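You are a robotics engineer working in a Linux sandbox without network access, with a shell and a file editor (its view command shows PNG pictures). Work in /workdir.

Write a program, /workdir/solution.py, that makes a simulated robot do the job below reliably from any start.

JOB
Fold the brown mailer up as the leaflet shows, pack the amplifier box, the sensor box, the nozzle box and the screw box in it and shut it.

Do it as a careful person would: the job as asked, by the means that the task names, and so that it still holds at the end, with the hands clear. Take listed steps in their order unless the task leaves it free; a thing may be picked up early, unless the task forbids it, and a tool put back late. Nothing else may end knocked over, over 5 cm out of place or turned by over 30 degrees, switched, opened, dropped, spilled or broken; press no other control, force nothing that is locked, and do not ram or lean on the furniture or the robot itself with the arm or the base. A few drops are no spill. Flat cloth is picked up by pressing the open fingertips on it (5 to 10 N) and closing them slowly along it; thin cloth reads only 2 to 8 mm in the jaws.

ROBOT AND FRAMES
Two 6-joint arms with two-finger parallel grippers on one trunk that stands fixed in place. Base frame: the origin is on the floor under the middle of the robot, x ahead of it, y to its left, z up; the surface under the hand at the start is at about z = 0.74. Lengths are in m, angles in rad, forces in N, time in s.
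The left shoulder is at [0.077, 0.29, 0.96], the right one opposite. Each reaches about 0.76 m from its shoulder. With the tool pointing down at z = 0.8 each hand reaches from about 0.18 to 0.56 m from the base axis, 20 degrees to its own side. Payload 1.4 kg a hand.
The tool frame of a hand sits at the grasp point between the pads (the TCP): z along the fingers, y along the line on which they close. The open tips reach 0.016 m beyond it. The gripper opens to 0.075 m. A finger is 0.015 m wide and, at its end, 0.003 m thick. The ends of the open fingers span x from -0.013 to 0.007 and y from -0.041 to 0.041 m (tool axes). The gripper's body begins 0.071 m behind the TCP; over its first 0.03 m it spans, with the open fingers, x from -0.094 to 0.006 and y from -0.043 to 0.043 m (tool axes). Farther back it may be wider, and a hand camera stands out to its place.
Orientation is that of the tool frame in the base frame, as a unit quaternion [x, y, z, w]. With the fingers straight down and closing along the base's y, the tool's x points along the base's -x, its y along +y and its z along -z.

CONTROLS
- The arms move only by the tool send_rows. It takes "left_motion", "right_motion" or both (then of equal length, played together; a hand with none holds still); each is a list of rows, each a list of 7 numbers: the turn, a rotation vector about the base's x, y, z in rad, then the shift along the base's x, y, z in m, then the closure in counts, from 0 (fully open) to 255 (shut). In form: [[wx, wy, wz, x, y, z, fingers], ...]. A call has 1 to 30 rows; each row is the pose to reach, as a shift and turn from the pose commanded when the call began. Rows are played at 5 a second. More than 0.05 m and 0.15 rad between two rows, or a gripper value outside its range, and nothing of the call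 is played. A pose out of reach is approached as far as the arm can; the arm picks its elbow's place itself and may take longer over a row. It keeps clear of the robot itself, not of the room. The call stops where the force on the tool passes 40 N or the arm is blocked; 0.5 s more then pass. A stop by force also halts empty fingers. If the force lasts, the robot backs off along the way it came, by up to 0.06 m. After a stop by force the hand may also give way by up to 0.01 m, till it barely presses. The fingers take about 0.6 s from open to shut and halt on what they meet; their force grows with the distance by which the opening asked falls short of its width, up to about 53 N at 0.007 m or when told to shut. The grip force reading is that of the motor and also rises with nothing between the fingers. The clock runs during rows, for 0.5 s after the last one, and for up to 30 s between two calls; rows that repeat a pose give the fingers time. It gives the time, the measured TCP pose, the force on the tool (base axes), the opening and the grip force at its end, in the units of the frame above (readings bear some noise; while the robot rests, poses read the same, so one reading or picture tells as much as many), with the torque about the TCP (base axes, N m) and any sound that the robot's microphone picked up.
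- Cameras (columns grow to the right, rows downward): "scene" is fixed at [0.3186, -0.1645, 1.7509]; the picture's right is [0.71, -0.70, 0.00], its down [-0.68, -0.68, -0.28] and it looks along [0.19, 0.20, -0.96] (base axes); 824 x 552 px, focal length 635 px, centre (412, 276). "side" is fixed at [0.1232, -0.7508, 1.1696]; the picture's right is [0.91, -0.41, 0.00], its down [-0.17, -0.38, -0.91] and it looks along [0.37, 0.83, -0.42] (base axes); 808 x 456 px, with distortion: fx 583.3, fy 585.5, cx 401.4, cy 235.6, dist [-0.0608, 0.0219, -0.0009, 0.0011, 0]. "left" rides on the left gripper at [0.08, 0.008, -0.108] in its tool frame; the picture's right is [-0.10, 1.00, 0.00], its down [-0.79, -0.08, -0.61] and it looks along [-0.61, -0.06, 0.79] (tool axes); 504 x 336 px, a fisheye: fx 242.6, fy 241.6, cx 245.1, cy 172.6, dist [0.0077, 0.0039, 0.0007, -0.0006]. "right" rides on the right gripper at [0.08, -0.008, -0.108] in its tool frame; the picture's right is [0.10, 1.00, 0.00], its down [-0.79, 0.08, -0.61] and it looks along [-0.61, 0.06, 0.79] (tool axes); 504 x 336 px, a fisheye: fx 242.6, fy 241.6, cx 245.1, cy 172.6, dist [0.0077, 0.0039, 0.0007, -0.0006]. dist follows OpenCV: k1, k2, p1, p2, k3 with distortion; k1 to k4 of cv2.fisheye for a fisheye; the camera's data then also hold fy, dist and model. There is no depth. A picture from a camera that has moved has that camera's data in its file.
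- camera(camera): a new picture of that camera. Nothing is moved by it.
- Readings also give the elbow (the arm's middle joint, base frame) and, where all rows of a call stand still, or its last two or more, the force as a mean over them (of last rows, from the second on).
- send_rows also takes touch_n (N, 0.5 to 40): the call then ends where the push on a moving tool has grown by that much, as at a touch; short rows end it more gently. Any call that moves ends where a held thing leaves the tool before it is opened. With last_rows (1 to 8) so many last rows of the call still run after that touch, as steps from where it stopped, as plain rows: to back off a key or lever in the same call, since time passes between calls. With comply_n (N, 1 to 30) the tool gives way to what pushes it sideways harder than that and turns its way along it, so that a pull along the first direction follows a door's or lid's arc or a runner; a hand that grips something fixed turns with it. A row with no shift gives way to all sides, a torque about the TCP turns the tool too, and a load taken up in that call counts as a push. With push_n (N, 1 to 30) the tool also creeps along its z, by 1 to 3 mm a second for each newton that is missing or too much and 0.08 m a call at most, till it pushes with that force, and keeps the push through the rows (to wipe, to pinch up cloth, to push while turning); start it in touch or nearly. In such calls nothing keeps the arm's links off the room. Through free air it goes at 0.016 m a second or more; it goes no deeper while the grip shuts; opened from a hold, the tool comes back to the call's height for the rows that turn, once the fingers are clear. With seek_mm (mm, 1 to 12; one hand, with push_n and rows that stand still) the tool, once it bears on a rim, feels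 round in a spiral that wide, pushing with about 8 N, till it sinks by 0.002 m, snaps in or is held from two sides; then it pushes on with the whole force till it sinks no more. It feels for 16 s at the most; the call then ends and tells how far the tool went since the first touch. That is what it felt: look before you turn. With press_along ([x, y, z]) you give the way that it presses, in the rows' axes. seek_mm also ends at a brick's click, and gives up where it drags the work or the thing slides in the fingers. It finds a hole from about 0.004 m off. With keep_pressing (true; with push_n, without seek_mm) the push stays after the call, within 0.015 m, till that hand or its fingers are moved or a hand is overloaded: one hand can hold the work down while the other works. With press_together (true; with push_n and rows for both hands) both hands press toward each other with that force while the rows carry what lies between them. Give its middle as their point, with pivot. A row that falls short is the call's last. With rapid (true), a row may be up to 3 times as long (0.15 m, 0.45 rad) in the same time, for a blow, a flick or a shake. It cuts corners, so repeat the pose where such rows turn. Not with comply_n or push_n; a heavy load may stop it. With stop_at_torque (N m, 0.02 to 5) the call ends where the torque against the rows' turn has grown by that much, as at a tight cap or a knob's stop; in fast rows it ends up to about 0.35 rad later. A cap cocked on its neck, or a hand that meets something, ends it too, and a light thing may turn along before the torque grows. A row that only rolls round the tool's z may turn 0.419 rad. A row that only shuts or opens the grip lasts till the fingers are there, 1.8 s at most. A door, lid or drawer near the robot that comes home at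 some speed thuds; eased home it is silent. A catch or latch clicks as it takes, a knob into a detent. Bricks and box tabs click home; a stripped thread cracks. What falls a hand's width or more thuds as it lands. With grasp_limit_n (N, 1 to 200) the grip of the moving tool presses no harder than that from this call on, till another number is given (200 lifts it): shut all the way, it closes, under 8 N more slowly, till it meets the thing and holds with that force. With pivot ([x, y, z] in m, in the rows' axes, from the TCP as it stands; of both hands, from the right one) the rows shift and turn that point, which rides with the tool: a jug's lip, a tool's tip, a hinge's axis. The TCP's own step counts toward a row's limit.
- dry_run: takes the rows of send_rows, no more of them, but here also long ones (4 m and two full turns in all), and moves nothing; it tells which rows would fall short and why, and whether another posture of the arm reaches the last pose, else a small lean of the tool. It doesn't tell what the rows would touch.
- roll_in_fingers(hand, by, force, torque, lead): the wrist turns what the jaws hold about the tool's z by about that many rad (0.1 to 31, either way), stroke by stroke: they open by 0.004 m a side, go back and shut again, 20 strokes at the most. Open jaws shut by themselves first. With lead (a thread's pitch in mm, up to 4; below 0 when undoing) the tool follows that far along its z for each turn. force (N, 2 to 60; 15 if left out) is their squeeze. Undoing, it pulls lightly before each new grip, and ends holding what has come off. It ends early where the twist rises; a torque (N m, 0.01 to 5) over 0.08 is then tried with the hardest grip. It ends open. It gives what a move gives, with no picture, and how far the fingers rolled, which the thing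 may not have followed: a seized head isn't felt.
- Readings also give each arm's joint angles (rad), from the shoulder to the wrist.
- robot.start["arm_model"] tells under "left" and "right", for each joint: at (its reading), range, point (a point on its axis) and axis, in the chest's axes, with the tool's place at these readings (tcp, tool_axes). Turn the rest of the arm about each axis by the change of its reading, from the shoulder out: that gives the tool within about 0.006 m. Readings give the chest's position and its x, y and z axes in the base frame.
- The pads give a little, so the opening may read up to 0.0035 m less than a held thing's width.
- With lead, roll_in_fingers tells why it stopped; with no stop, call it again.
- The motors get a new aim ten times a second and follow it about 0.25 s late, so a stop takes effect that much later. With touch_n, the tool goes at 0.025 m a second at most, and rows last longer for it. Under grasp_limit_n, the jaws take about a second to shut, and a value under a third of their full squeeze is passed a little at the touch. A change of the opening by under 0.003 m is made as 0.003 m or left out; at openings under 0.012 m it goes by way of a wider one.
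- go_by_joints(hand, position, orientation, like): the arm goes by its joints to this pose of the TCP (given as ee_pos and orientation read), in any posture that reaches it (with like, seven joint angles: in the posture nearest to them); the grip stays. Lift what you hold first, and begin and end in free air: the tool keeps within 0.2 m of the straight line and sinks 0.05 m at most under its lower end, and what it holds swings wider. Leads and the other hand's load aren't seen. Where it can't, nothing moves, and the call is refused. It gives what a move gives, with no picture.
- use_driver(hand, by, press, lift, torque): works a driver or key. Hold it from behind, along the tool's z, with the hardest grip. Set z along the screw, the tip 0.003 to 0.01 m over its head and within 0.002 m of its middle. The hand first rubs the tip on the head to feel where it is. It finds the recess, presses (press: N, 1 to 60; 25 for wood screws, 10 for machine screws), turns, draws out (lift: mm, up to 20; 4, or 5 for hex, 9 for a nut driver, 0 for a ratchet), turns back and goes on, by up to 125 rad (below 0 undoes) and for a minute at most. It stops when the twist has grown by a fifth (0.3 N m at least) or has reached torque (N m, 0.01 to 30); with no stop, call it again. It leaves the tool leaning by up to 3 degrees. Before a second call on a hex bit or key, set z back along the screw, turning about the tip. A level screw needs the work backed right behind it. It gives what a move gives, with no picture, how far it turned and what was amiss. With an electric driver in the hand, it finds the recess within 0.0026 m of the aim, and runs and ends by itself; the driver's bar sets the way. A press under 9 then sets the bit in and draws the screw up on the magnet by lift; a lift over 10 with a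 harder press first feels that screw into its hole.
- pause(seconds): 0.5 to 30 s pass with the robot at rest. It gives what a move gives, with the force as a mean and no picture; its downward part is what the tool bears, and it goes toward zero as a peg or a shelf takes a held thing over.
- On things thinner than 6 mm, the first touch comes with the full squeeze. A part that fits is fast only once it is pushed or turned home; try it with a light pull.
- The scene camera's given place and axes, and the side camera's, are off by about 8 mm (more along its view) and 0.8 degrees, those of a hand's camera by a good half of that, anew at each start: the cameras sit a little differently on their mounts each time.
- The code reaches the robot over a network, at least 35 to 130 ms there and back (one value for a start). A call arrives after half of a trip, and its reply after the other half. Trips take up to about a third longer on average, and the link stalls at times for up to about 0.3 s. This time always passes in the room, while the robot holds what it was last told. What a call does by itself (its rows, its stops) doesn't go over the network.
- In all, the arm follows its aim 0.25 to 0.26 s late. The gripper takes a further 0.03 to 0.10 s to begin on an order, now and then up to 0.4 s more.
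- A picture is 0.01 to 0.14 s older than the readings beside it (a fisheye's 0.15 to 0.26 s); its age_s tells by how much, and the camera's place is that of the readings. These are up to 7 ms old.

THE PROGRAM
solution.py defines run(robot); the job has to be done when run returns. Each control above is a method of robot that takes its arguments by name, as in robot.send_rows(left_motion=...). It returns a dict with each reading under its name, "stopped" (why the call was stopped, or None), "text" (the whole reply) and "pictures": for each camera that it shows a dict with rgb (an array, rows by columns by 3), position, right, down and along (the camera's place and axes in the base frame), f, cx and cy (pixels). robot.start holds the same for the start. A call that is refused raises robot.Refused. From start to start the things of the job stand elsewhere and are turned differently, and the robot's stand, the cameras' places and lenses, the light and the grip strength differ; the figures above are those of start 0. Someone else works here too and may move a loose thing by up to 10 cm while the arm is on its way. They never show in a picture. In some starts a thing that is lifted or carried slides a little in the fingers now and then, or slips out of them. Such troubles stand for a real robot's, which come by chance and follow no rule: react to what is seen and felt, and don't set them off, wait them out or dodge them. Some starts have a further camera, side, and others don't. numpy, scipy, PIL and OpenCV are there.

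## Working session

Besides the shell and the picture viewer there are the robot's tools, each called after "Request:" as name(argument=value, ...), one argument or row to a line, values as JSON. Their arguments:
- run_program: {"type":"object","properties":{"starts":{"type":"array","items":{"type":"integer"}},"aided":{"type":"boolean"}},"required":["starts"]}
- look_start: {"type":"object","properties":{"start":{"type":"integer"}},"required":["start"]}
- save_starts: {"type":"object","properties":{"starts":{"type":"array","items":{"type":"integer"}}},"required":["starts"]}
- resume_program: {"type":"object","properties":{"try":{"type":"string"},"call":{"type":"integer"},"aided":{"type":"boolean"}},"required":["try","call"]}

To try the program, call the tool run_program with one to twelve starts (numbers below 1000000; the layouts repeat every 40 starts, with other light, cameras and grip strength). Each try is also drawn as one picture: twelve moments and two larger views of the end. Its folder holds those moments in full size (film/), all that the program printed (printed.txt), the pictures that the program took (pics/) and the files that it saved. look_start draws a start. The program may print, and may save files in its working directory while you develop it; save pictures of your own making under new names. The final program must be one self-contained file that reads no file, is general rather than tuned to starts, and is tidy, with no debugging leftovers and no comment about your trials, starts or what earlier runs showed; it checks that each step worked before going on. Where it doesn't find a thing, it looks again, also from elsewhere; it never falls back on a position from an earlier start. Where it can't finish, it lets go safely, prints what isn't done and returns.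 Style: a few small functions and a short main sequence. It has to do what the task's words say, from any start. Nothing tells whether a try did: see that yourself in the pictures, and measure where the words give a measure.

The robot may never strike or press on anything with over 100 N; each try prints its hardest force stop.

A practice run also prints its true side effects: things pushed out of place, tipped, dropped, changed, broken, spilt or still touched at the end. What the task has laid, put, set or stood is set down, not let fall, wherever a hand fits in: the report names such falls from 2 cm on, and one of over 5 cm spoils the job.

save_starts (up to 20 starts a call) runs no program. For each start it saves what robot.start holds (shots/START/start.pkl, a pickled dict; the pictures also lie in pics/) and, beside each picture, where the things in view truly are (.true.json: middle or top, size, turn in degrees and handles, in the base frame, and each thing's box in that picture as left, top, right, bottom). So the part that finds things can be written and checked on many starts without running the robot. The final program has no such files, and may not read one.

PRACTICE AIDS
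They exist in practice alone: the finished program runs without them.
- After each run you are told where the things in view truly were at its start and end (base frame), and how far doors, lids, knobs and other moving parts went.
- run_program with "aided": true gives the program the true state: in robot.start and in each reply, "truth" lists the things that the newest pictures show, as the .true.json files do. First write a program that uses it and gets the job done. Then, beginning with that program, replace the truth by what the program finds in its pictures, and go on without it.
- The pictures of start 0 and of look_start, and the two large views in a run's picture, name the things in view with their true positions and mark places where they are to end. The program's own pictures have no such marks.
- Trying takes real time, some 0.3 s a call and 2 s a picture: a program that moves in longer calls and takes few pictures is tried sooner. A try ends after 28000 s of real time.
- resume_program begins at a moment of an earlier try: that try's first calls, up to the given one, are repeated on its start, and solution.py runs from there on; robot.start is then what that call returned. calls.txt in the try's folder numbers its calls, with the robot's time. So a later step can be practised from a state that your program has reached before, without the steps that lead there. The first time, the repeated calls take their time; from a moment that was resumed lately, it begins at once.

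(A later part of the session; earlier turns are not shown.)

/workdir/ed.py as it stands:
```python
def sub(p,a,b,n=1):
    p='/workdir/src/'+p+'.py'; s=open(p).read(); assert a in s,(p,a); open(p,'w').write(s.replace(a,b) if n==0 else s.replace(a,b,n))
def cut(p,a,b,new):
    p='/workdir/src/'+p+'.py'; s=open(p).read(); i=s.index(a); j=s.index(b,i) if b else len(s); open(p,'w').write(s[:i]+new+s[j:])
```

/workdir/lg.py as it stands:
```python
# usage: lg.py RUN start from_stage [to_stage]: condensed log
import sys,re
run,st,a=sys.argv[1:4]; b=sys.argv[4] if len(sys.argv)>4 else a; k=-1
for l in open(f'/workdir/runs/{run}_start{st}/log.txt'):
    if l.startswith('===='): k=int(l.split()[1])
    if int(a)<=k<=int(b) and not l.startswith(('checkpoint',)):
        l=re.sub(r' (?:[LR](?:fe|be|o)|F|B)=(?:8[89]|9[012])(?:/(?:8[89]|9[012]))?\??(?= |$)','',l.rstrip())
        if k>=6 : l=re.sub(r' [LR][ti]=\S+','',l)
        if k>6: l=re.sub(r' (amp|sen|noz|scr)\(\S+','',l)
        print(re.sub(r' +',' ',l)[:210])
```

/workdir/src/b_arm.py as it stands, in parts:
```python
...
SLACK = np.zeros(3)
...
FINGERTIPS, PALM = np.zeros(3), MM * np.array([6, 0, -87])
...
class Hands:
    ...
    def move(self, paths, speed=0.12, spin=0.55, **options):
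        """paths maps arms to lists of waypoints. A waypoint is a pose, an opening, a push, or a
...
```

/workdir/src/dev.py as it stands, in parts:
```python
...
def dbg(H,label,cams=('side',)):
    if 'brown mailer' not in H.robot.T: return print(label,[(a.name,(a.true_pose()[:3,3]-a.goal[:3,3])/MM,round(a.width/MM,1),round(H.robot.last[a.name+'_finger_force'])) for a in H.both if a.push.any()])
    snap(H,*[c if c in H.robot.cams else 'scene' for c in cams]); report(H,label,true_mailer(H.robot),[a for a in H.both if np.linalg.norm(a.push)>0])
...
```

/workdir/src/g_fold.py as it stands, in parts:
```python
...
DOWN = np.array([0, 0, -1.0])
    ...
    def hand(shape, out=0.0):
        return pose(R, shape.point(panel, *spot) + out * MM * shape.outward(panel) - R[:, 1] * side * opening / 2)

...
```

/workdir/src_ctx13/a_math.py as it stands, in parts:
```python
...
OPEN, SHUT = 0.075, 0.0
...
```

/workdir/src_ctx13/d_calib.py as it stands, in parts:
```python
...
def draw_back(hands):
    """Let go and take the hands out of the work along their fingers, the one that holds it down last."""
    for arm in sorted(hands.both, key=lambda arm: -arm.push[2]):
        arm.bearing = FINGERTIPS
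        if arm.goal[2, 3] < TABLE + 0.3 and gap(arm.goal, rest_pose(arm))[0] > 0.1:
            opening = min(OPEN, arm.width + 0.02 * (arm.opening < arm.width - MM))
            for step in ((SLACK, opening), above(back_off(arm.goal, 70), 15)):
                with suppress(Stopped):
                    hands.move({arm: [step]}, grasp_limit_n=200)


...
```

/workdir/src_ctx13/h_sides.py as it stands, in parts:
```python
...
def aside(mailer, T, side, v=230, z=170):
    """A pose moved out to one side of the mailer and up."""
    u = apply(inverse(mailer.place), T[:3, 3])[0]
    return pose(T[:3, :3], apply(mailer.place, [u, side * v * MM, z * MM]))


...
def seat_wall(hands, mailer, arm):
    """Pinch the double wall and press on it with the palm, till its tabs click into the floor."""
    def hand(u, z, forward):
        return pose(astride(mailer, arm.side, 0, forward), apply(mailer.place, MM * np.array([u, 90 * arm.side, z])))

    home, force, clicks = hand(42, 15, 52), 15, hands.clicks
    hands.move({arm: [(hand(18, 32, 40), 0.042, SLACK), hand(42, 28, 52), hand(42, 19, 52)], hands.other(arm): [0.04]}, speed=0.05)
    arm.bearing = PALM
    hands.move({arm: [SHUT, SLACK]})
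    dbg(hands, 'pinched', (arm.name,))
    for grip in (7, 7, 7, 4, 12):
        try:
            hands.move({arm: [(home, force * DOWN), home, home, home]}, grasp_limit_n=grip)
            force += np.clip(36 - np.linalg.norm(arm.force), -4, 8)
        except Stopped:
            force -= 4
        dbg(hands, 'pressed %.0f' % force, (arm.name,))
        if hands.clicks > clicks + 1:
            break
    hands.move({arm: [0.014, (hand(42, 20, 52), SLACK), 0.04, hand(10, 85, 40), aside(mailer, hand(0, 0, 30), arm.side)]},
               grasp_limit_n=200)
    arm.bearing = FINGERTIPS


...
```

View /workdir/v/m.png

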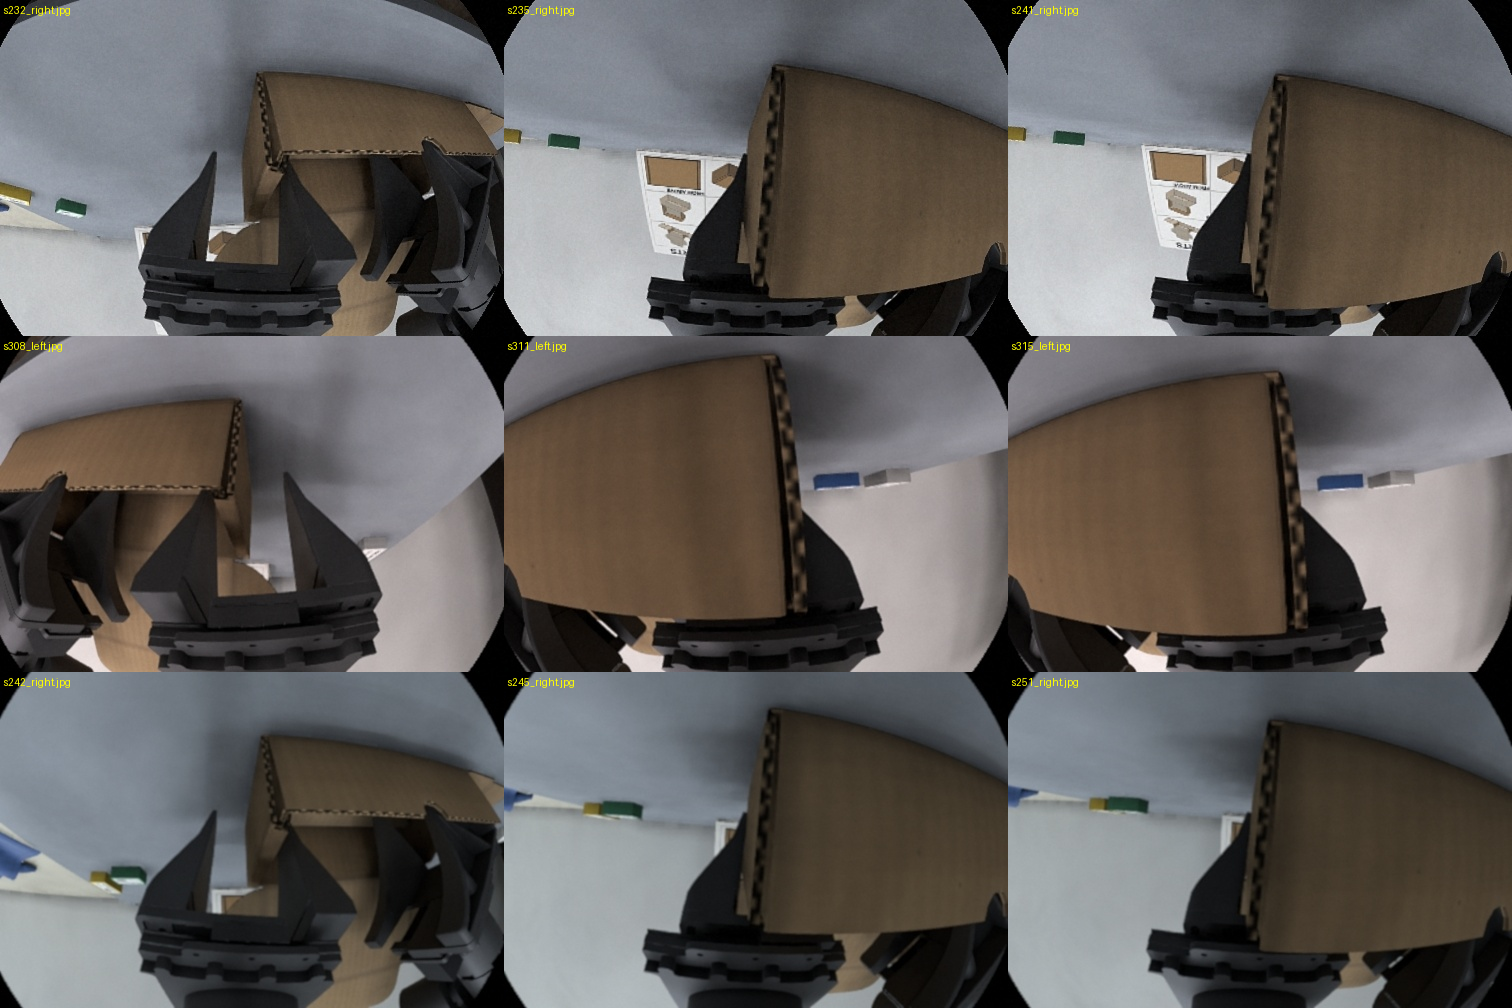

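```bash
cd /workdir; python3 lg.py 098 2 5 | grep -A2 "pressed\|pinched" | grep -v "^--" | cut -c1-130 | sed -E 's/lid=-2[0-9]\??//; s/flap=-[0-9]\??//; s/\|.*//' | grep -v "w 4[01]\|w 39" | head -64; python3 lg.py 098 4 5 | grep -A2 "pressed\|pinched" | grep -v "^--" | cut -c1-130 | sed -E 's/lid=-2[0-9]\??//; s/flap=-[0-9]\??//; s/\|.*//' | grep -v "w 4[01]\|w 39" | head -16
```

```text
[236] pinched: Ri=112 Rt=68 Lfe=94 F=82   
[238] pressed 23: Ri=112 Rt=69 Lfe=94 F=82   
 right tip [ 42.2 -91.3 17. ] goal [ 43.2 -86.6 15. ] F [-4.1 -2.1 20. ] w 8.5 g 35.7 rot 1.5
[240] pressed 31: Ri=111 Rt=69 Lfe=94 F=82   
 right tip [ 39.6 -94. 12.5] goal [ 43.2 -86.6 15. ] F [-3. -2. 24.9] w 8.5 g 36.0 rot 2.0
[242] pressed 37: Ri=111 Rt=69 Lfe=94 F=82   
 right tip [ 36.8 -96.3 8.2] goal [ 43.2 -86.6 15. ] F [-1.7 -1.3 30.1] w 8.5 g 36.0 rot 2.2
[244] pressed 36: Ri=111 Rt=69 Lfe=94 F=82   
 right tip [ 36.6 -97.6 7. ] goal [ 43.2 -86.6 15. ] F [-1.9 0.2 36.9] w 8.5 g 36.1 rot 2.3
[246] pressed 37: Ri=111 Rt=69 Lfe=94 F=82   
 right tip [ 36.8 -97.6 7.2] goal [ 43.2 -86.6 15. ] F [-2.3 0.1 35. ] w 8.5 g 36.0 rot 2.3
[282] pinched: Ri=124 Rt=55 Lfe=94  Lbe=87  
[284] pressed 23: Ri=118 Rt=62 Lfe=94  Lbe=87  
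 right tip [ 36.4 -92.1 17.9] goal [ 30.1 -93.2 15. ] F [ 1.1 -0.4 13.7] w 9.9 g 7.7 rot 2.5
[286] pressed 31: Ri=114 Rt=66 Lfe=94  Lbe=87  
 right tip [ 33.5 -93.8 14.8] goal [ 30.1 -93.2 15. ] F [ 3.3 1.1 21.7] w 9.9 g 7.4 rot 2.2
[288] pressed 27: Ri=114 Rt=66 Lfe=94  Lbe=87  
 TXT 289 ['heard: click, click']
[290] pressed 35: Ri=97 Rt=83 Lfe=94  Lbe=87  
 right tip [ 29.7 -96.1 6.8] goal [ 27.4 -93.4 15. ] F [-0.7 -1.7 24.5] w 9.5 g 5.3 rot 1.3
[312] pinched: Ri=90 Rt=89 Lt=96 Li=65   
[314] pressed 23: Ri=90 Rt=89 Lt=89 Li=74   
 left tip [37.7 83.7 13.8] goal [41.1 84.9 15. ] F [-1. 0.9 16.5] w 23.1 g 7.6 rot 0.9
[316] pressed 31: Ri=90 Rt=89 Lt=90 Li=74   
 left tip [33.4 85.8 8. ] goal [41.1 84.9 15. ] F [-3.6 2.3 25.3] w 23.1 g 7.2 rot 1.1
[318] pressed 36: Ri=90 Rt=89 Lt=90 Li=74   
 left tip [31.1 86.8 5.5] goal [41.1 84.9 15. ] F [-1.5 1.8 31.2] w 23.1 g 7.8 rot 1.4
[320] pressed 32: Ri=90 Rt=89? Lt=89 Li=75   
 STOP 321 send_rows stopped in row 10 (left hand): the force on the tool passed its limit at 44
[322] pressed 28: Ri=90 Rt=89? Lt=85 Li=81   
 STOP 323 send_rows stopped in row 3 (left hand): the held thing left the tool; the commanded p
[344] pinched: Ri=91 Rt=89 Lt=68 Li=112   
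[346] pressed 23: Ri=91 Rt=89 Lt=74 Li=106   
 left tip [38.2 90.5 16.6] goal [39.7 87.1 15. ] F [-6. 1.8 20.1] w 8.8 g 19.9 rot 1.4
[348] pressed 31: Ri=91 Rt=89 Lt=81 Li=99   
 left tip [33.9 92.8 9. ] goal [39.7 87.1 15. ] F [-5.4 1.5 26.2] w 9.2 g 20.8 rot 1.7
[246] pinched: Lo=1 Rt=68 Ri=112 F=82   
[248] pressed 23: Lo=1 Rt=68 Ri=112 F=82   
 right tip [ 46.7 -91.2 18.1] goal [ 46.8 -84.5 15. ] F [-6.6 -2.5 21.9] w 8.8 g 24.7 rot 1.7
[250] pressed 31: Lo=1 Rt=69 Ri=111 F=82   
 right tip [ 43.3 -94.5 11.3] goal [ 46.8 -84.5 15. ] F [-5.5 -1.3 25.6] w 8.8 g 24.8 rot 2.6
[252] pressed 34: Lo=1 Rt=72 Ri=108 F=82   
 right tip [ 41.1 -95.5 9.7] goal [ 46.8 -84.5 15. ] F [-4.9 -3.3 32.7] w 8.8 g 25.7 rot 2.8
[254] pressed 34: Lo=1 Rt=73 Ri=107 F=82   
 right tip [ 40.9 -95.9 9.4] goal [ 46.8 -84.5 15. ] F [-4.2 -2.1 35. ] w 8.8 g 25.2 rot 2.8
[256] pressed 30: Lo=1? Rt=74 Ri=106 F=83   
TROUBLE <function roll_side at 0x7f754c8e96c0> Failed('the tabs have not clicked in')
[277] pinched: Rt=75 Ri=105 F=82   
[279] pressed 23: Rt=79 Ri=102 F=83   
 right tip [ 45.6 -90.9 14.3] goal [ 47.5 -88.4 15. ] F [-0.9 -0.3 18.3] w 9.2 g 5.5 rot 0.7
[281] pressed 31: Rt=84 Ri=96   
 right tip [ 40.9 -93.9 8.1] goal [ 47.5 -88.4 15. ] F [-2.1 -1.2 25.1] w 9.6 g 5.2 rot 1.3
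```

```bash
cd /workdir; cat > /tmp/e.py <<'EOF'
from ed import *
cut('h_sides','    hands.move({arm: [SHUT, SLACK]})','    arm.bearing = FINGERTIPS','''    hands.move({arm: [SHUT, SLACK, SLACK]})
    dbg(hands, 'pinched', (arm.name,))
    for loose in (0.01, 0.0115, 0.01, 0.013, 0.01):
        try:
            hands.move({arm: [SHUT, (home, force * DOWN), home, loose, home, home, home]})
            force += np.clip(36 - np.linalg.norm(arm.force), -4, 8)
        except Stopped:
            force -= 4
        dbg(hands, 'pressed %.0f' % force, (arm.name,))
        if hands.clicks > clicks + 1:
            break
    hands.move({arm: [0.014, (hand(42, 20, 52), SLACK), 0.04, hand(10, 85, 40), aside(mailer, hand(0, 0, 30), arm.side)]})
''')
sub('h_sides','''    """Pinch the double wall and press on it with the palm, till its tabs click into the floor."""''','''    """Pinch the double wall flat, press on it with the palm and loosen the grip, till its tabs click into the floor."""''')
EOF
python3 /tmp/e.py; for s in 10 4; do echo "--- $s"; python3 lg.py 098 $s 7 8 | cut -c1-170 ; done
```

```text
--- 10
==== 7 turn_wings_in t 962 real 1557
[346] wrenched: Rw=111 lid=-19 flap=-2? | ([0.395, -0.007, 0.742], -2.0, 0)
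 left tip [-56.1 52.6 43.3] goal [-53.8 50.7 47. ] F [ 0.4 0.7 13.4] w 2.5 g 51.7 rot 0.4
[350] flat: Rw=172 lid=-16 flap=-2 | ([0.4, -0.002, 0.741], 2.0, 0)
 left tip [-55.4 52.5 43. ] goal [-55.3 49.5 47. ] F [ 1.1 1.2 15.1] w 2.5 g 51.9 rot 2.1
 right tip [ 70.3 -71.8 119. ] goal [ 59.9 -56.3 111.8] F [-6.7 -9.8 3.8] w 3.2 g 47.4 rot 2.6
[354] SEE q0.99 [397.6 -2.1] -1.0 err [0.6 2.9] 0.0 lid=-22/-23? Rw=90/91?
[360] wrenched: Rw=91? lid=-20 Lw=110 flap=-2? | ([0.396, -0.005, 0.742], -1.0, 0)
 right tip [-56. -46.5 42.1] goal [-52.4 -45.2 47. ] F [ 1.8 0.6 13.3] w 2.5 g 51.8 rot 0.5
[364] flat: Rw=91 lid=-15 Lw=172 flap=-2 | ([0.401, -0.011, 0.741], -4.0, 0)
 left tip [ 69. 75.5 121. ] goal [ 61.1 62.2 111.8] F [-5.6 8. 3.5] w 3.2 g 50.8 rot 2.1
 right tip [-57.3 -45.4 41.9] goal [-55.4 -42.2 47. ] F [ 1.2 -0.6 14.9] w 2.5 g 51.5 rot 1.9
[368] SEE q0.99 [401.5 -8.2] -3.2 err [1.5 0.8] -0.2 lid=-16/-22? Lw=92/91? Rw=90/91?
==== 8 shut t 1054 real 1678
[373] wrenched: Rw=91 B=87 lid=-43 Lw=91 flap=106 | ([0.399, -0.009, 0.741], -4.0, 0)
 left tip [115.3 37.5 141.7] goal [113. 35.4 144.6] F [ 1.1 -0.5 5.6] w 2.2 g 52.3 rot 1.0
 right tip [-55.5 -49.4 41.6] goal [-50.9 -47.7 47. ] F [-0.1 -1.3 16.3] w 2.5 g 51.7 rot 0.7
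[377] pulled: Rw=91 lid=14 Lw=91 flap=62 | ([0.399, -0.009, 0.741], -4.0, 0)
 left tip [ 43.4 36.2 164.1] goal [ 36.8 31.4 156.1] F [-9. 4.2 6.1] w 73.1 g 0.0 rot 1.8
 right tip [-55.8 -49.3 41.6] goal [-50.9 -47.7 47. ] F [-0.2 -0.7 15.9] w 2.5 g 51.8 rot 0.6
[379] V: Rw=91 lid=27 Lw=91 flap=111 | ([0.399, -0.009, 0.741], -4.0, 0)
 left tip [ 14.4 36. 133.6] goal [ 15.2 27.7 139.2] F [-5.1 2.6 6.7] w 41.8 g 2.7 rot 2.1
 right tip [-55.8 -49.2 41.7] goal [-50.9 -47.7 47. ] F [ 0.1 -1.6 16.4] w 2.5 g 52.0 rot 0.7
 felt [ 19.1 111.6 71. 35.9]
[381] V: Rw=91 lid=15 Lw=91 flap=142 | ([0.399, -0.009, 0.741], -4.0, 0)
 left tip [ 26. 34.8 118.4] goal [ 20.9 27.7 126.3] F [ 3.9 -1.3 6. ] w 33.1 g 1.3 rot 1.8
 right tip [-55.8 -49.2 41.7] goal [-50.9 -47.7 47. ] F [ 0.1 -2.1 16.6] w 2.5 g 52.0 rot 0.7
 felt [ 16. 142.6 56.2 44.9]
[385] in: Rw=91 lid=37 Lw=91 flap=148 | ([0.399, -0.009, 0.741], -4.0, 0)
 left tip [12. 27.8 84.5] goal [-4.9 27.4 68.6] F [3.8 0.7 6.3] w 31.0 g 3.7 rot 4.3
 felt [ 45.1 153.8 44.7 63. ]
[387] shut: Rw=91 lid=-1 Lw=91 flap=98 | ([0.381, -0.011, 0.742], 0.0, 0)
 left tip [23.3 32.7 92.3] goal [-11.9 34.7 68.5] F [-3.3 3. 21.8] w 61.9 g 0.1 rot 9.2
[394] SEE-left q0.97 [346.1 3. ] -1.7 err [-0.9 -1. ] -0.7 flap=70/77 Lw=90/91 Rw=90/91
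[399] wrenched: Rw=91 B=86 lid=-40 Lw=91 flap=105 | ([0.346, 0.003, 0.741], -2.0, 0)
 left tip [114. 33.4 142.8] goal [110.9 33.5 144.6] F [ 0.8 -1.6 5. ] w 2.2 g 51.7 rot 0.4
 right tip [-56.1 -50.9 41.9] goal [-53.7 -48.3 47. ] F [ 0.1 0.3 14. ] w 2.5 g 52.3 rot 0.9
[403] pulled: Rw=91 lid=10 Lw=91 flap=108 | ([0.346, 0.003, 0.741], -2.0, 0)
 left tip [ 33. 38.1 139.8] goal [ 34.7 30.1 156.1] F [-4.9 1. 0.4] w 72.0 g 0.0 rot 2.9
 right tip [-56.2 -51. 41.9] goal [-53.7 -48.3 47. ] F [-0. 0.3 14.1] w 2.5 g 51.7 rot 0.9
[405] V: Rw=91 lid=8 Lw=91 flap=131 | ([0.346, 0.003, 0.741], -2.0, 0)
 left tip [ 26.2 36. 123.6] goal [ 13.1 26.6 139.2] F [-4.1 2. 2.2] w 41.8 g 0.7 rot 4.0
 right tip [-56.2 -50.9 41.8] goal [-53.7 -48.3 47. ] F [ 0.2 0.4 14. ] w 2.5 g 52.2 rot 1.0
 felt [ 8.6 132.3 59.3 50.4]
[409] in: Rw=91 lid=40 Lw=91 flap=134 | ([0.346, 0.003, 0.741], -2.0, 0)
 left tip [ 6. 27.3 77.7] goal [-8.9 26.4 65. ] F [2. 3.1 9.2] w 42.1 g 2.3 rot 3.8
 felt [ 48. 145.3 41.6 67.6]
[411] shut: Rw=91 lid=8 Lw=91 flap=102 | ([0.331, -0.001, 0.743], 0.0, 2)
 left tip [20.5 30.3 91.2] goal [-15.1 34.9 68.5] F [-2.7 3. 22.9] w 61.6 g 0.3 rot 8.9
[418] SEE-left q0.92 [291.1 11.1] -1.1 err [-1.9 -1.9] -1.1 lid=8/9 flap=58/74 Lw=90/91 Rw=90/91
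[423] wrenched: Rw=91 B=87 lid=-38 Lw=91 flap=102 | ([0.291, 0.012, 0.741], -2.0, 0)
 left tip [113.6 35. 144. ] goal [110.6 33.8 144.6] F [-0.9 -1.8 5.9] w 2.2 g 51.6 rot 0.3
 right tip [-58. -51.9 43. ] goal [-53.2 -49.7 47. ] F [ 0.9 -0.9 12.6] w 2.5 g 52.3 rot 0.9
[427] pulled: Rw=91 lid=17 Lw=91 flap=102 | ([0.291, 0.012, 0.742], -2.0, 1)
 left tip [ 31.8 36.6 143.1] goal [ 34.5 29.6 156.1] F [-5.3 0.1 2.6] w 72.0 g 0.4 rot 2.6
 right tip [-58.2 -52.1 42.8] goal [-53.2 -49.7 47. ] F [ 0.8 0.6 11.7] w 2.5 g 52.6 rot 1.0
[429] V: Rw=91 lid=11 Lw=91 flap=127 | ([0.291, 0.012, 0.742], -2.0, 0)
 left tip [ 22.9 36.4 125.5] goal [ 12.9 25.8 139.2] F [-0.4 0.4 4.2] w 41.4 g 0.3 rot 3.6
 right tip [-58. -52. 42.9] goal [-53.2 -49.7 47. ] F [ 0.4 -0.8 13.4] w 2.5 g 52.5 rot 0.9
 felt [ 11.3 129.4 61.5 46.7]
[433] in: Rw=91 lid=71 Lw=91 flap=137 | ([0.291, 0.012, 0.741], -2.0, 0)
 left tip [-11.3 30.8 63.6] goal [-11.6 25.5 65.6] F [-0.6 2.1 9.4] w 41.8 g 2.4 rot 1.2
 felt [ 75.1 136.2 48.4 41. ]
[435] shut: Rw=91 lid=92 Lw=89 flap=90 | ([0.285, 0.012, 0.741], 0.0, 0)
 left tip [-22.1 32.9 64.6] goal [-25.6 29.7 68.5] F [-4.1 1.3 11.8] w 62.6 g 0.0 rot 1.9
[442] SEE-left q1.00 [283.1 11.3] -0.7 err [-1.9 -0.7] -0.7 lid=90/92 flap=90/88 Lw=90/89 Rw=90/91
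[445] pressed: Rw=91 lid=92 Lw=89 flap=88 | ([0.285, 0.012, 0.741], 0.0, 0)
 left tip [-33.8 5.1 54.9] goal [-31.9 -0.4 61. ] F [ 1.1 -0.3 14.6] w 0.0 g 40.4 rot 1.5
[452] SEE-left q1.00 [282.4 11.3] -0.7 err [-2.6 -0.7] -0.7 lid=90/92 flap=90/88 Lw=90/89 Rw=90/91
--- 4
==== 7 turn_wings_in t 1045 real 1626
[377] wrenched: Rw=111 lid=-19 flap=-3 | ([0.401, -0.012, 0.742], 3.0, 0)
 left tip [-52. 51.3 43.2] goal [-49.7 49.4 47. ] F [-1.1 1.9 17.6] w 2.4 g 59.4 rot 0.5
[381] flat: Rw=172 lid=-15 flap=-3 | ([0.406, -0.007, 0.741], 6.0, 0)
 left tip [-52. 50. 42.8] goal [-52.6 47.5 47. ] F [-0.3 2.3 16.6] w 2.4 g 59.5 rot 2.5
 right tip [ 72.3 -74.7 120.4] goal [ 63.1 -57.7 111.8] F [-5. -9.4 4.8] w 3.2 g 54.9 rot 2.7
[385] SEE q0.99 [408. -8.6] 4.6 err [4. 0.4] -0.4 lid=-25/-25? Rw=90/92?
[391] wrenched: Rw=92? Lw=111 lid=-19 flap=-3 | ([0.403, -0.009, 0.741], 4.0, 0)
 right tip [-51.1 -50.5 42.1] goal [-48.4 -48.5 47. ] F [ 0.9 -1.2 14.7] w 2.4 g 58.4 rot 1.0
[395] flat: Rw=92 Lw=172 lid=-16 flap=-3 | ([0.408, -0.015, 0.741], 1.0, 0)
 left tip [ 72.6 74.7 122.1] goal [ 64.7 60.6 111.8] F [-6.1 9.6 3.6] w 3.2 g 53.8 rot 2.2
 right tip [-51.2 -50.5 41.7] goal [-50.7 -44.9 47. ] F [-1.5 -0.9 15.6] w 2.4 g 59.3 rot 2.8
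[399] SEE q0.99 [410.4 -12.5] 2.3 err [4.4 0.5] -0.7 lid=-22/-24? Lw=93/92? Rw=90/92?
==== 8 shut t 1136 real 1756
[404] wrenched: Rw=92 Lw=92 lid=-41 flap=105 | ([0.405, -0.013, 0.741], 2.0, 0)
 left tip [123.1 21.4 173.4] goal [116.2 33.9 144.6] F [-3.4 2.1 5.9] w 2.0 g 59.0 rot 6.8
 right tip [-50.4 -50.6 42.6] goal [-48.4 -47.9 47. ] F [-0.7 -0.9 16.2] w 2.4 g 58.4 rot 0.9
[408] pulled: Rw=92 Lw=92 lid=20 flap=94 | ([0.406, -0.013, 0.741], 2.0, 0)
 left tip [ 33.3 34.7 145.9] goal [ 39. 30.6 156.1] F [-7.5 2.7 2.7] w 72.8 g 1.1 rot 1.9
 right tip [-51.6 -50.4 42.5] goal [-49.4 -47.9 47. ] F [-1.2 -1.1 15.4] w 2.4 g 59.0 rot 0.8
[410] V: Rw=92 Lw=92 lid=26 flap=118 | ([0.406, -0.013, 0.741], 2.0, 0)
 left tip [ 17.9 34.6 131.4] goal [ 17.4 27. 139.2] F [-3.5 1.1 6.9] w 41.6 g 2.5 rot 1.9
 right tip [-51.4 -50.4 42.5] goal [-49.4 -47.9 47. ] F [-0.6 -1.4 15.6] w 2.4 g 59.4 rot 0.8
 felt [ 18.5 115.8 68.8 37.3]
[412] V: Rw=92 Lw=92 lid=18 flap=143 | ([0.406, -0.013, 0.741], 2.0, 0)
 left tip [ 26.8 34.4 115.5] goal [ 23.5 27. 125.3] F [ 0.1 -1. 6.7] w 33.2 g 1.2 rot 1.8
 right tip [-51.5 -50.4 42.5] goal [-49.4 -47.9 47. ] F [-0.6 -1.5 15.4] w 2.4 g 59.4 rot 0.7
 felt [ 18.4 144.1 53.5 45.1]
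[416] in: Rw=92 Lw=92 lid=37 flap=144 | ([0.406, -0.013, 0.741], 2.0, 0)
 left tip [13.1 27.5 84.8] goal [-2.1 26.9 68.8] F [2.1 0.4 7.1] w 33.6 g 3.0 rot 4.0
 felt [ 44.1 151.4 45.4 63.7]
[418] shut: Rw=92 Lw=92 lid=2 flap=99 | ([0.388, -0.018, 0.742], 5.0, 0)
 left tip [23.7 31. 94.4] goal [-9.8 35.1 68.5] F [-3.6 2.9 24.6] w 61.6 g 0.1 rot 8.6
[425] SEE-left q0.96 [354.2 -10. ] 5.1 err [ 1.2 -2. ] -0.9 flap=77/80 Lw=90/92 Rw=90/91
[430] wrenched: B=87 Rw=91 Lw=92 lid=-38 flap=103 | ([0.351, -0.009, 0.741], 5.0, 0)
 left tip [117.1 34.6 144.9] goal [114.1 31.9 144.6] F [ 0.6 -2.8 5.1] w 2.0 g 58.9 rot 0.7
 right tip [-51.4 -52.5 43.9] goal [-50.8 -49.4 47. ] F [ 1.4 0.5 14.9] w 2.4 g 58.6 rot 0.5
[434] pulled: Rw=91 Lw=92 lid=16 flap=106 | ([0.351, -0.009, 0.741], 5.0, 0)
 left tip [ 32.3 36.8 139.3] goal [ 37.9 28.8 156.1] F [-4.9 2.8 2. ] w 72.0 g 0.2 rot 2.9
 right tip [-51.5 -52.4 43.9] goal [-50.8 -49.4 47. ] F [ 0.9 -1. 15.1] w 2.4 g 59.2 rot 0.4
[436] V: Rw=91 Lw=92 lid=14 flap=131 | ([0.351, -0.009, 0.741], 5.0, 0)
 left tip [ 24.5 36.3 120.9] goal [ 16.2 25.3 139.2] F [-3.2 2. 3.3] w 41.6 g 0.9 rot 3.6
 right tip [-51.5 -52.4 43.9] goal [-50.8 -49.4 47. ] F [ 1. -1.6 14.5] w 2.4 g 59.0 rot 0.4
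 felt [ 14.1 131.9 57.2 47.5]
[440] in: Rw=91 Lw=92 lid=66 flap=139 | ([0.354, -0.011, 0.741], 5.0, 0)
 left tip [-5.3 31.7 66.4] goal [-9.2 27.5 65.3] F [0. 0.2 7.2] w 42.0 g 2.2 rot 1.3
 felt [ 69.5 139.7 44.4 48.6]
[442] shut: Rw=91 Lw=92 lid=68 flap=103 | ([0.346, -0.012, 0.742], 6.0, 0)
 left tip [-13. 33.3 81.6] goal [-22.7 31.6 68.5] F [-5.4 3.6 21.4] w 61.2 g 8.2 rot 3.6
[449] SEE-left q0.99 [342.7 -15.9] 7.6 err [ 1.7 -3.9] -0.4 lid=43/42 flap=58/80 Lw=90/92 Rw=90/91
 TXT 452 ["left hand out of reach, approached as far as the arm can: row 7 (row 7: the arm would meet the robot's body; short by 0.01 m and 0.052 rad)"]
[456] wrenched: Rw=92 Lw=92 lid=-53 flap=116 | ([0.343, 0.002, 0.741], 7.0, 0)
 left tip [108.9 18.2 138.7] goal [108.2 16.6 144.6] F [-0.3 1.7 5.6] w 2.0 g 59.6 rot 0.9
 right tip [-52.8 -65. 50.3] goal [-55.9 -66.3 47. ] F [ 0.3 -1.1 16.9] w 2.0 g 59.1 rot 1.1
[460] pulled: Rw=92 Lw=92 lid=21 flap=100 | ([0.342, 0.002, 0.741], 7.0, 0)
 left tip [ 28.3 19.9 139.2] goal [ 33. 12.6 156.1] F [-5.7 2.6 0.1] w 72.8 g 0.3 rot 2.9
 right tip [-52. -65. 50.2] goal [-55. -66.4 47. ] F [ 0.5 0.1 13.6] w 2.0 g 59.0 rot 1.1
[462] V: Rw=92 Lw=92 lid=22 flap=126 | ([0.342, 0.002, 0.741], 7.0, 0)
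 left tip [ 17.4 20.2 120. ] goal [ 11.3 8.9 139.2] F [-2.1 0.9 3.5] w 42.4 g 0.4 rot 3.6
 right tip [-52. -65. 50.2] goal [-55. -66.4 47. ] F [ 0.7 -0. 15.9] w 2.0 g 58.8 rot 1.1
 felt [ 16.2 130.7 56.5 46.5]
[466] in: Rw=92 Lw=92 lid=75 flap=132 | ([0.343, 0.001, 0.741], 7.0, 0)
 left tip [-13.6 17.3 61.9] goal [-13.5 9.7 65.9] F [-2. 2.9 7.9] w 42.4 g 2.7 rot 1.9
 felt [ 76.8 136.1 47.6 40.3]
[468] shut: Rw=92 Lw=92 lid=78 flap=100 | ([0.335, 0.0, 0.741], 9.0, 0)
 left tip [-23.1 18.4 76.6] goal [-26.8 13.9 68.5] F [-2. 0.7 19.4] w 62.4 g 0.0 rot 2.1
[475] SEE-left q1.00 [337.1 -4.5] 8.9 err [ 1.1 -3.5] -0.1 lid=80/78 flap=90/99 Lw=90/94 Rw=90/92
[478] pressed: Rw=92 Lw=95 lid=78 flap=99 | ([0.336, -0.001, 0.741], 9.0, 0)
 left tip [-31.1 -0.5 75.5] goal [-29.4 -3.6 61. ] F [-0.5 2.9 25. ] w 0.0 g 43.8 rot 0.6
[485] SEE-left q1.00 [337.1 -4.4] 8.9 err [ 1.1 -3.4] -0.1 lid=81/78 flap=90/99 Lw=90/92 Rw=90/92
[488] pressed: Rw=92 Lw=92 lid=92 flap=88 | ([0.335, 0.0, 0.741], 9.0, 0)
 left tip [-31.1 -1. 56.5] goal [-28.6 -4.6 61. ] F [ 0.8 -1.3 14.1] w 0.0 g 45.5 rot 1.2
[495] SEE-left q0.99 [336.9 -3.1] 8.9 err [ 1.9 -3.1] -0.1 lid=90/91 flap=90/88 Lw=90/92 Rw=90/92
```

```bash
cd /workdir; for s in 4 10 7 9; do echo $s; grep "SEE" runs/098_start$s/log.txt | tail -7 | sed -E 's/ [A-Za-z]+=\S+//g' | cut -c1-200; done; for s in 7 9; do python3 lg.py 098 $s 8 | grep -v "right tip" | cut -c1-150; done; ls runs/098_start4 | grep -E "^[sl]4" | tr '\n' ' '
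```

```text
4
[385] SEE q0.99 [408.   -8.6] 4.6 err [4.  0.4] -0.4 amp(5,59,12,-3,t0) sen(28,4,12,-90,t0) noz(2,-50,12,2,t0) scr(-20,-3,12,-90,t0)
[399] SEE q0.99 [410.4 -12.5] 2.3 err [4.4 0.5] -0.7 amp(5,58,12,-3,t0) sen(28,3,12,89,t0) noz(1,-51,12,1,t0) scr(-20,-4,12,-90,t0)
[425] SEE-left q0.96 [354.2 -10. ] 5.1 err [ 1.2 -2. ] -0.9 amp(5,60,12,-3,t0) sen(28,3,12,89,t0) noz(3,-52,12,2,t0) scr(-19,-3,12,-90,t0)
[449] SEE-left q0.99 [342.7 -15.9] 7.6 err [ 1.7 -3.9] -0.4 amp(6,60,12,-3,t0) sen(29,3,12,89,t0) noz(3,-54,12,2,t0) scr(-19,-3,12,-90,t0)
[475] SEE-left q1.00 [337.1  -4.5] 8.9 err [ 1.1 -3.5] -0.1 amp(8,61,12,-4,t0) sen(29,4,12,88,t0) noz(0,-55,12,2,t0) scr(-19,-3,12,-90,t0)
[485] SEE-left q1.00 [337.1  -4.4] 8.9 err [ 1.1 -3.4] -0.1 amp(7,58,12,-4,t0) sen(30,3,12,88,t0) noz(0,-56,12,2,t0) scr(-19,-4,12,-90,t0)
[495] SEE-left q0.99 [336.9  -3.1] 8.9 err [ 1.9 -3.1] -0.1 amp(8,57,12,-4,t0) sen(30,2,12,88,t0) noz(1,-56,12,2,t0) scr(-18,-4,12,-90,t0)
10
[339] SEE q1.00 [395.6  -4.1] -1.7 err [1.6 1.9] -0.7 amp(7,57,12,-5,t0) sen(29,6,12,86,t0) noz(9,-52,12,2,t0) scr(-21,-3,12,-90,t0)
[354] SEE q0.99 [397.6  -2.1] -1.0 err [0.6 2.9] 0.0 amp(5,58,12,-4,t0) sen(28,6,12,87,t0) noz(10,-52,12,3,t0) scr(-20,-3,12,-89,t0)
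[368] SEE q0.99 [401.5  -8.2] -3.2 err [1.5 0.8] -0.2 amp(5,56,12,-5,t0) sen(28,5,12,86,t0) noz(9,-53,12,2,t0) scr(-21,-4,12,-90,t0)
[394] SEE-left q0.97 [346.1   3. ] -1.7 err [-0.9 -1. ] -0.7 amp(5,58,12,-5,t0) sen(28,6,12,87,t0) noz(9,-53,12,3,t0) scr(-20,-3,12,-90,t0)
[418] SEE-left q0.92 [291.1  11.1] -1.1 err [-1.9 -1.9] -1.1 amp(4,60,12,-5,t0) sen(28,7,12,87,t0) noz(8,-53,12,3,t0) scr(-21,-3,12,-90,t0)
[442] SEE-left q1.00 [283.1  11.3] -0.7 err [-1.9 -0.7] -0.7 amp(4,60,12,-4,t0) sen(28,7,12,88,t0) noz(9,-55,12,4,t0) scr(-20,-4,12,-89,t0)
[452] SEE-left q1.00 [282.4  11.3] -0.7 err [-2.6 -0.7] -0.7 amp(4,60,12,-4,t0) sen(28,7,12,88,t0) noz(9,-55,12,4,t0) scr(-20,-4,12,-89,t0)
7
[281] SEE q0.99 [405.6   6. ] 0.3 err [0.6 1. ] 0.3 amp(5,56,12,-3,t0) sen(28,-1,12,-90,t0)
[297] SEE q0.99 [403.6   3.3] 2.6 err [0.6 2.3] 0.6 amp(7,59,12,-4,t0) sen(30,7,12,-90,t0) noz(5,-49,12,-1,t0)
[313] SEE q0.99 [403.6   3.3] 2.6 err [0.6 2.3] 0.6 amp(7,59,12,-4,t0) sen(30,7,12,-90,t0) noz(6,-51,12,2,t0) scr(-16,-4,12,-89,t0)
[328] SEE q0.98 [407.5   7.5] 4.9 err [1.5 1.5] -0.1 amp(9,58,12,-5,t0) sen(31,5,12,89,t0) noz(6,-52,12,2,t0) scr(-15,-5,12,-90,t0)
[342] SEE q0.98 [413.1   5.9] 3.2 err [1.1 1.9] 0.2 amp(8,58,12,-4,t0) sen(30,5,12,-90,t0) noz(6,-52,12,2,t0) scr(-15,-5,12,-89,t0)
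[368] SEE-left q0.99 [411.4   4.6] 8.4 err [-0.6 -2.4] -0.6 amp(8,58,12,-5,t0) sen(31,5,12,89,t0) noz(5,-53,12,1,t0) scr(-16,-5,12,-90,t0)
[378] SEE-left q0.99 [411.3   5.3] 8.4 err [-0.7 -1.7] -0.6 amp(8,58,12,-5,t0) sen(31,5,12,89,t0) noz(5,-53,12,1,t0) scr(-16,-5,12,-90,t0)
9
[302] SEE q0.94 [420.7  -2.7] -1.0 err [ 2.7 -0.7] 0.0 amp(4,54,12,-2,t0) sen(28,-1,12,89,t0)
[318] SEE q0.99 [418.5  -8. ] 1.1 err [ 3.5 -0. ] 0.1 amp(6,57,12,-2,t0) sen(31,2,12,88,t0) noz(1,-47,12,-2,t0)
[334] SEE q0.99 [417.8  -8. ] 1.1 err [ 2.8 -0. ] 0.1 amp(6,57,12,-2,t0) sen(31,2,12,88,t0) noz(2,-52,12,3,t0) scr(-15,-4,12,-90,t0)
[349] SEE q0.99 [421.7  -3.9] 2.9 err [1.7 0.1] -0.1 amp(5,56,12,-2,t0) sen(30,2,12,88,t0) noz(1,-52,12,3,t0) scr(-16,-4,12,89,t0)
[363] SEE q0.99 [424.5  -7.1] 0.6 err [ 1.5 -0.1] -0.4 amp(6,57,12,-2,t0) sen(31,2,12,88,t0) noz(2,-52,12,3,t0) scr(-15,-4,12,89,t0)
[389] SEE-left q0.99 [418.8 -11.2] 3.2 err [ 0.8 -3.2] -0.8 amp(6,57,12,-2,t0) sen(31,3,12,88,t0) noz(1,-53,12,3,t0) scr(-15,-4,12,89,t0)
[399] SEE-left q0.99 [418.8 -11.2] 3.7 err [ 0.8 -3.2] -0.3 amp(6,57,12,-2,t0) sen(31,3,12,88,t0) noz(1,-53,12,3,t0) scr(-15,-4,12,89,t0)
==== 8 shut t 971 real 1584
[347] wrenched: flap=98 lid=-35 Rw=90 Lw=90 | ([0.416, 0.004, 0.741], 3.0, 0)
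 left tip [111. 40.3 145.4] goal [108.1 35.6 144.6] F [ 0.3 -1.3 5.6] w 2.1 g 51.9 rot 0.9
[351] pulled: flap=60 lid=14 Rw=90 Lw=90 | ([0.416, 0.004, 0.741], 3.0, 0)
 left tip [ 41.6 35.5 164.8] goal [ 31.9 32.2 156.1] F [-6.7 4.7 7.4] w 71.7 g 0.1 rot 2.5
[353] V: flap=104 lid=28 Rw=90 Lw=90 | ([0.416, 0.004, 0.741], 3.0, 0)
 left tip [ 10.7 36.5 134. ] goal [ 10.2 28.7 139.2] F [-7. 4.1 6.5] w 41.9 g 1.4 rot 2.1
 felt [ 17.9 112.4 71.2 36.9]
[355] V: flap=121 lid=34 Rw=90 Lw=90 | ([0.416, 0.004, 0.741], 3.0, 0)
 left tip [ 4.5 38. 121.2] goal [ 17.2 28.7 126.1] F [-3. 0.1 8.6] w 32.8 g 2.9 rot 4.1
 felt [ 30.6 132.7 63.9 28.1]
[359] in: flap=109 lid=74 Rw=91 Lw=90 | ([0.421, 0.004, 0.741], 5.0, 0)
 left tip [-36.5 35.3 70.9] goal [-30.9 29.9 78.5] F [0.4 0.8 5.2] w 33.1 g 4.4 rot 1.8
 felt [ 76.2 119.3 71.1 24.4]
[361] shut: flap=88 lid=92 Rw=90 Lw=90 | ([0.412, 0.007, 0.741], 9.0, 0)
 left tip [-48. 39.4 63.7] goal [-46.8 33.7 68.5] F [-6.1 2.4 11.3] w 62.2 g 0.1 rot 2.1
[368] SEE-left q0.99 [411.4 4.6] 8.4 err [-0.6 -2.4] -0.6 lid=90/92 flap=90/88 Lw=90/90 Rw=90/90
[371] pressed: flap=88 lid=92 Rw=90 Lw=90 | ([0.412, 0.007, 0.741], 9.0, 0)
 left tip [-33.9 2.5 54.8] goal [-31. -1.9 61. ] F [-1.2 0.6 13.1] w 0.0 g 38.4 rot 0.8
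[378] SEE-left q0.99 [411.3 5.3] 8.4 err [-0.7 -1.7] -0.6 lid=90/92 flap=90/88 Lw=90/90 Rw=90/90
==== 8 shut t 1091 real 1792
[368] wrenched: Lw=91 Rw=90 lid=-38 flap=101 | ([0.424, -0.007, 0.741], 0.0, 0)
 left tip [114.7 37.4 143.7] goal [111.2 34. 144.6] F [1.7 0.5 6.2] w 2.0 g 54.8 rot 0.3
[372] pulled: Lw=91 Rw=90 lid=19 flap=90 | ([0.424, -0.007, 0.741], 0.0, 0)
 left tip [ 29.2 35.3 146. ] goal [ 35. 30.2 156.1] F [-6.7 2.1 2. ] w 72.0 g 0.5 rot 1.6
[374] V: Lw=91 Rw=90 lid=25 flap=117 | ([0.424, -0.007, 0.741], 0.0, 0)
 left tip [ 15.2 35.3 127.3] goal [ 13.4 26.6 139.2] F [-7.9 3.1 4. ] w 42.3 g 1.7 rot 2.5
 felt [ 18.3 121. 64.4 39.9]
[376] V: Lw=91 Rw=90 lid=27 flap=132 | ([0.424, -0.007, 0.741], 0.0, 0)
 left tip [ 14. 35. 119.8] goal [ 19.7 26.6 122.9] F [-0.3 -0.2 6.1] w 33.5 g 1.6 rot 2.6
 felt [ 25.3 136.9 60. 35. ]
[380] in: Lw=91 Rw=88 lid=71 flap=132 | ([0.427, -0.009, 0.741], 1.0, 0)
 left tip [-21.9 33. 71.8] goal [-19.5 28.6 74.2] F [-2.8 3.9 7.4] w 33.8 g 3.4 rot 1.1
 felt [ 72.7 134.2 61.6 32.3]
[382] shut: Lw=91 Rw=89 lid=92 flap=88 | ([0.418, -0.008, 0.741], 4.0, 0)
 left tip [-35.3 37.1 64.1] goal [-35.6 33. 68.5] F [-5.9 1.9 11.8] w 62.8 g 0.0 rot 1.8
[389] SEE-left q0.99 [418.8 -11.2] 3.2 err [ 0.8 -3.2] -0.8 lid=90/91 flap=90/88 Lw=90/91 Rw=90/89
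[392] pressed: Lw=91 Rw=89 lid=91 flap=88 | ([0.418, -0.008, 0.741], 4.0, 0)
 left tip [-31. 0.5 55. ] goal [-29.4 -2.8 61. ] F [ 4. -4. 15.9] w 0.0 g 42.5 rot 0.9
[399] SEE-left q0.99 [418.8 -11.2] 3.7 err [ 0.8 -3.2] -0.3 lid=90/91 flap=90/88 Lw=90/91 Rw=90/89
l425.jpg l449.jpg l475.jpg l485.jpg l495.jpg s403_side.jpg s407_side.jpg s409_side.jpg s411_side.jpg s415_side.jpg s417_side.jpg s429_side.jpg s433_side.jpg s435_side.jpg s439_side.jpg s441_side.jpg s455_side.jpg s459_side.jpg s461_side.jpg s465_side.jpg s467_side.jpg s477_side.jpg s487_side.jpg 
```

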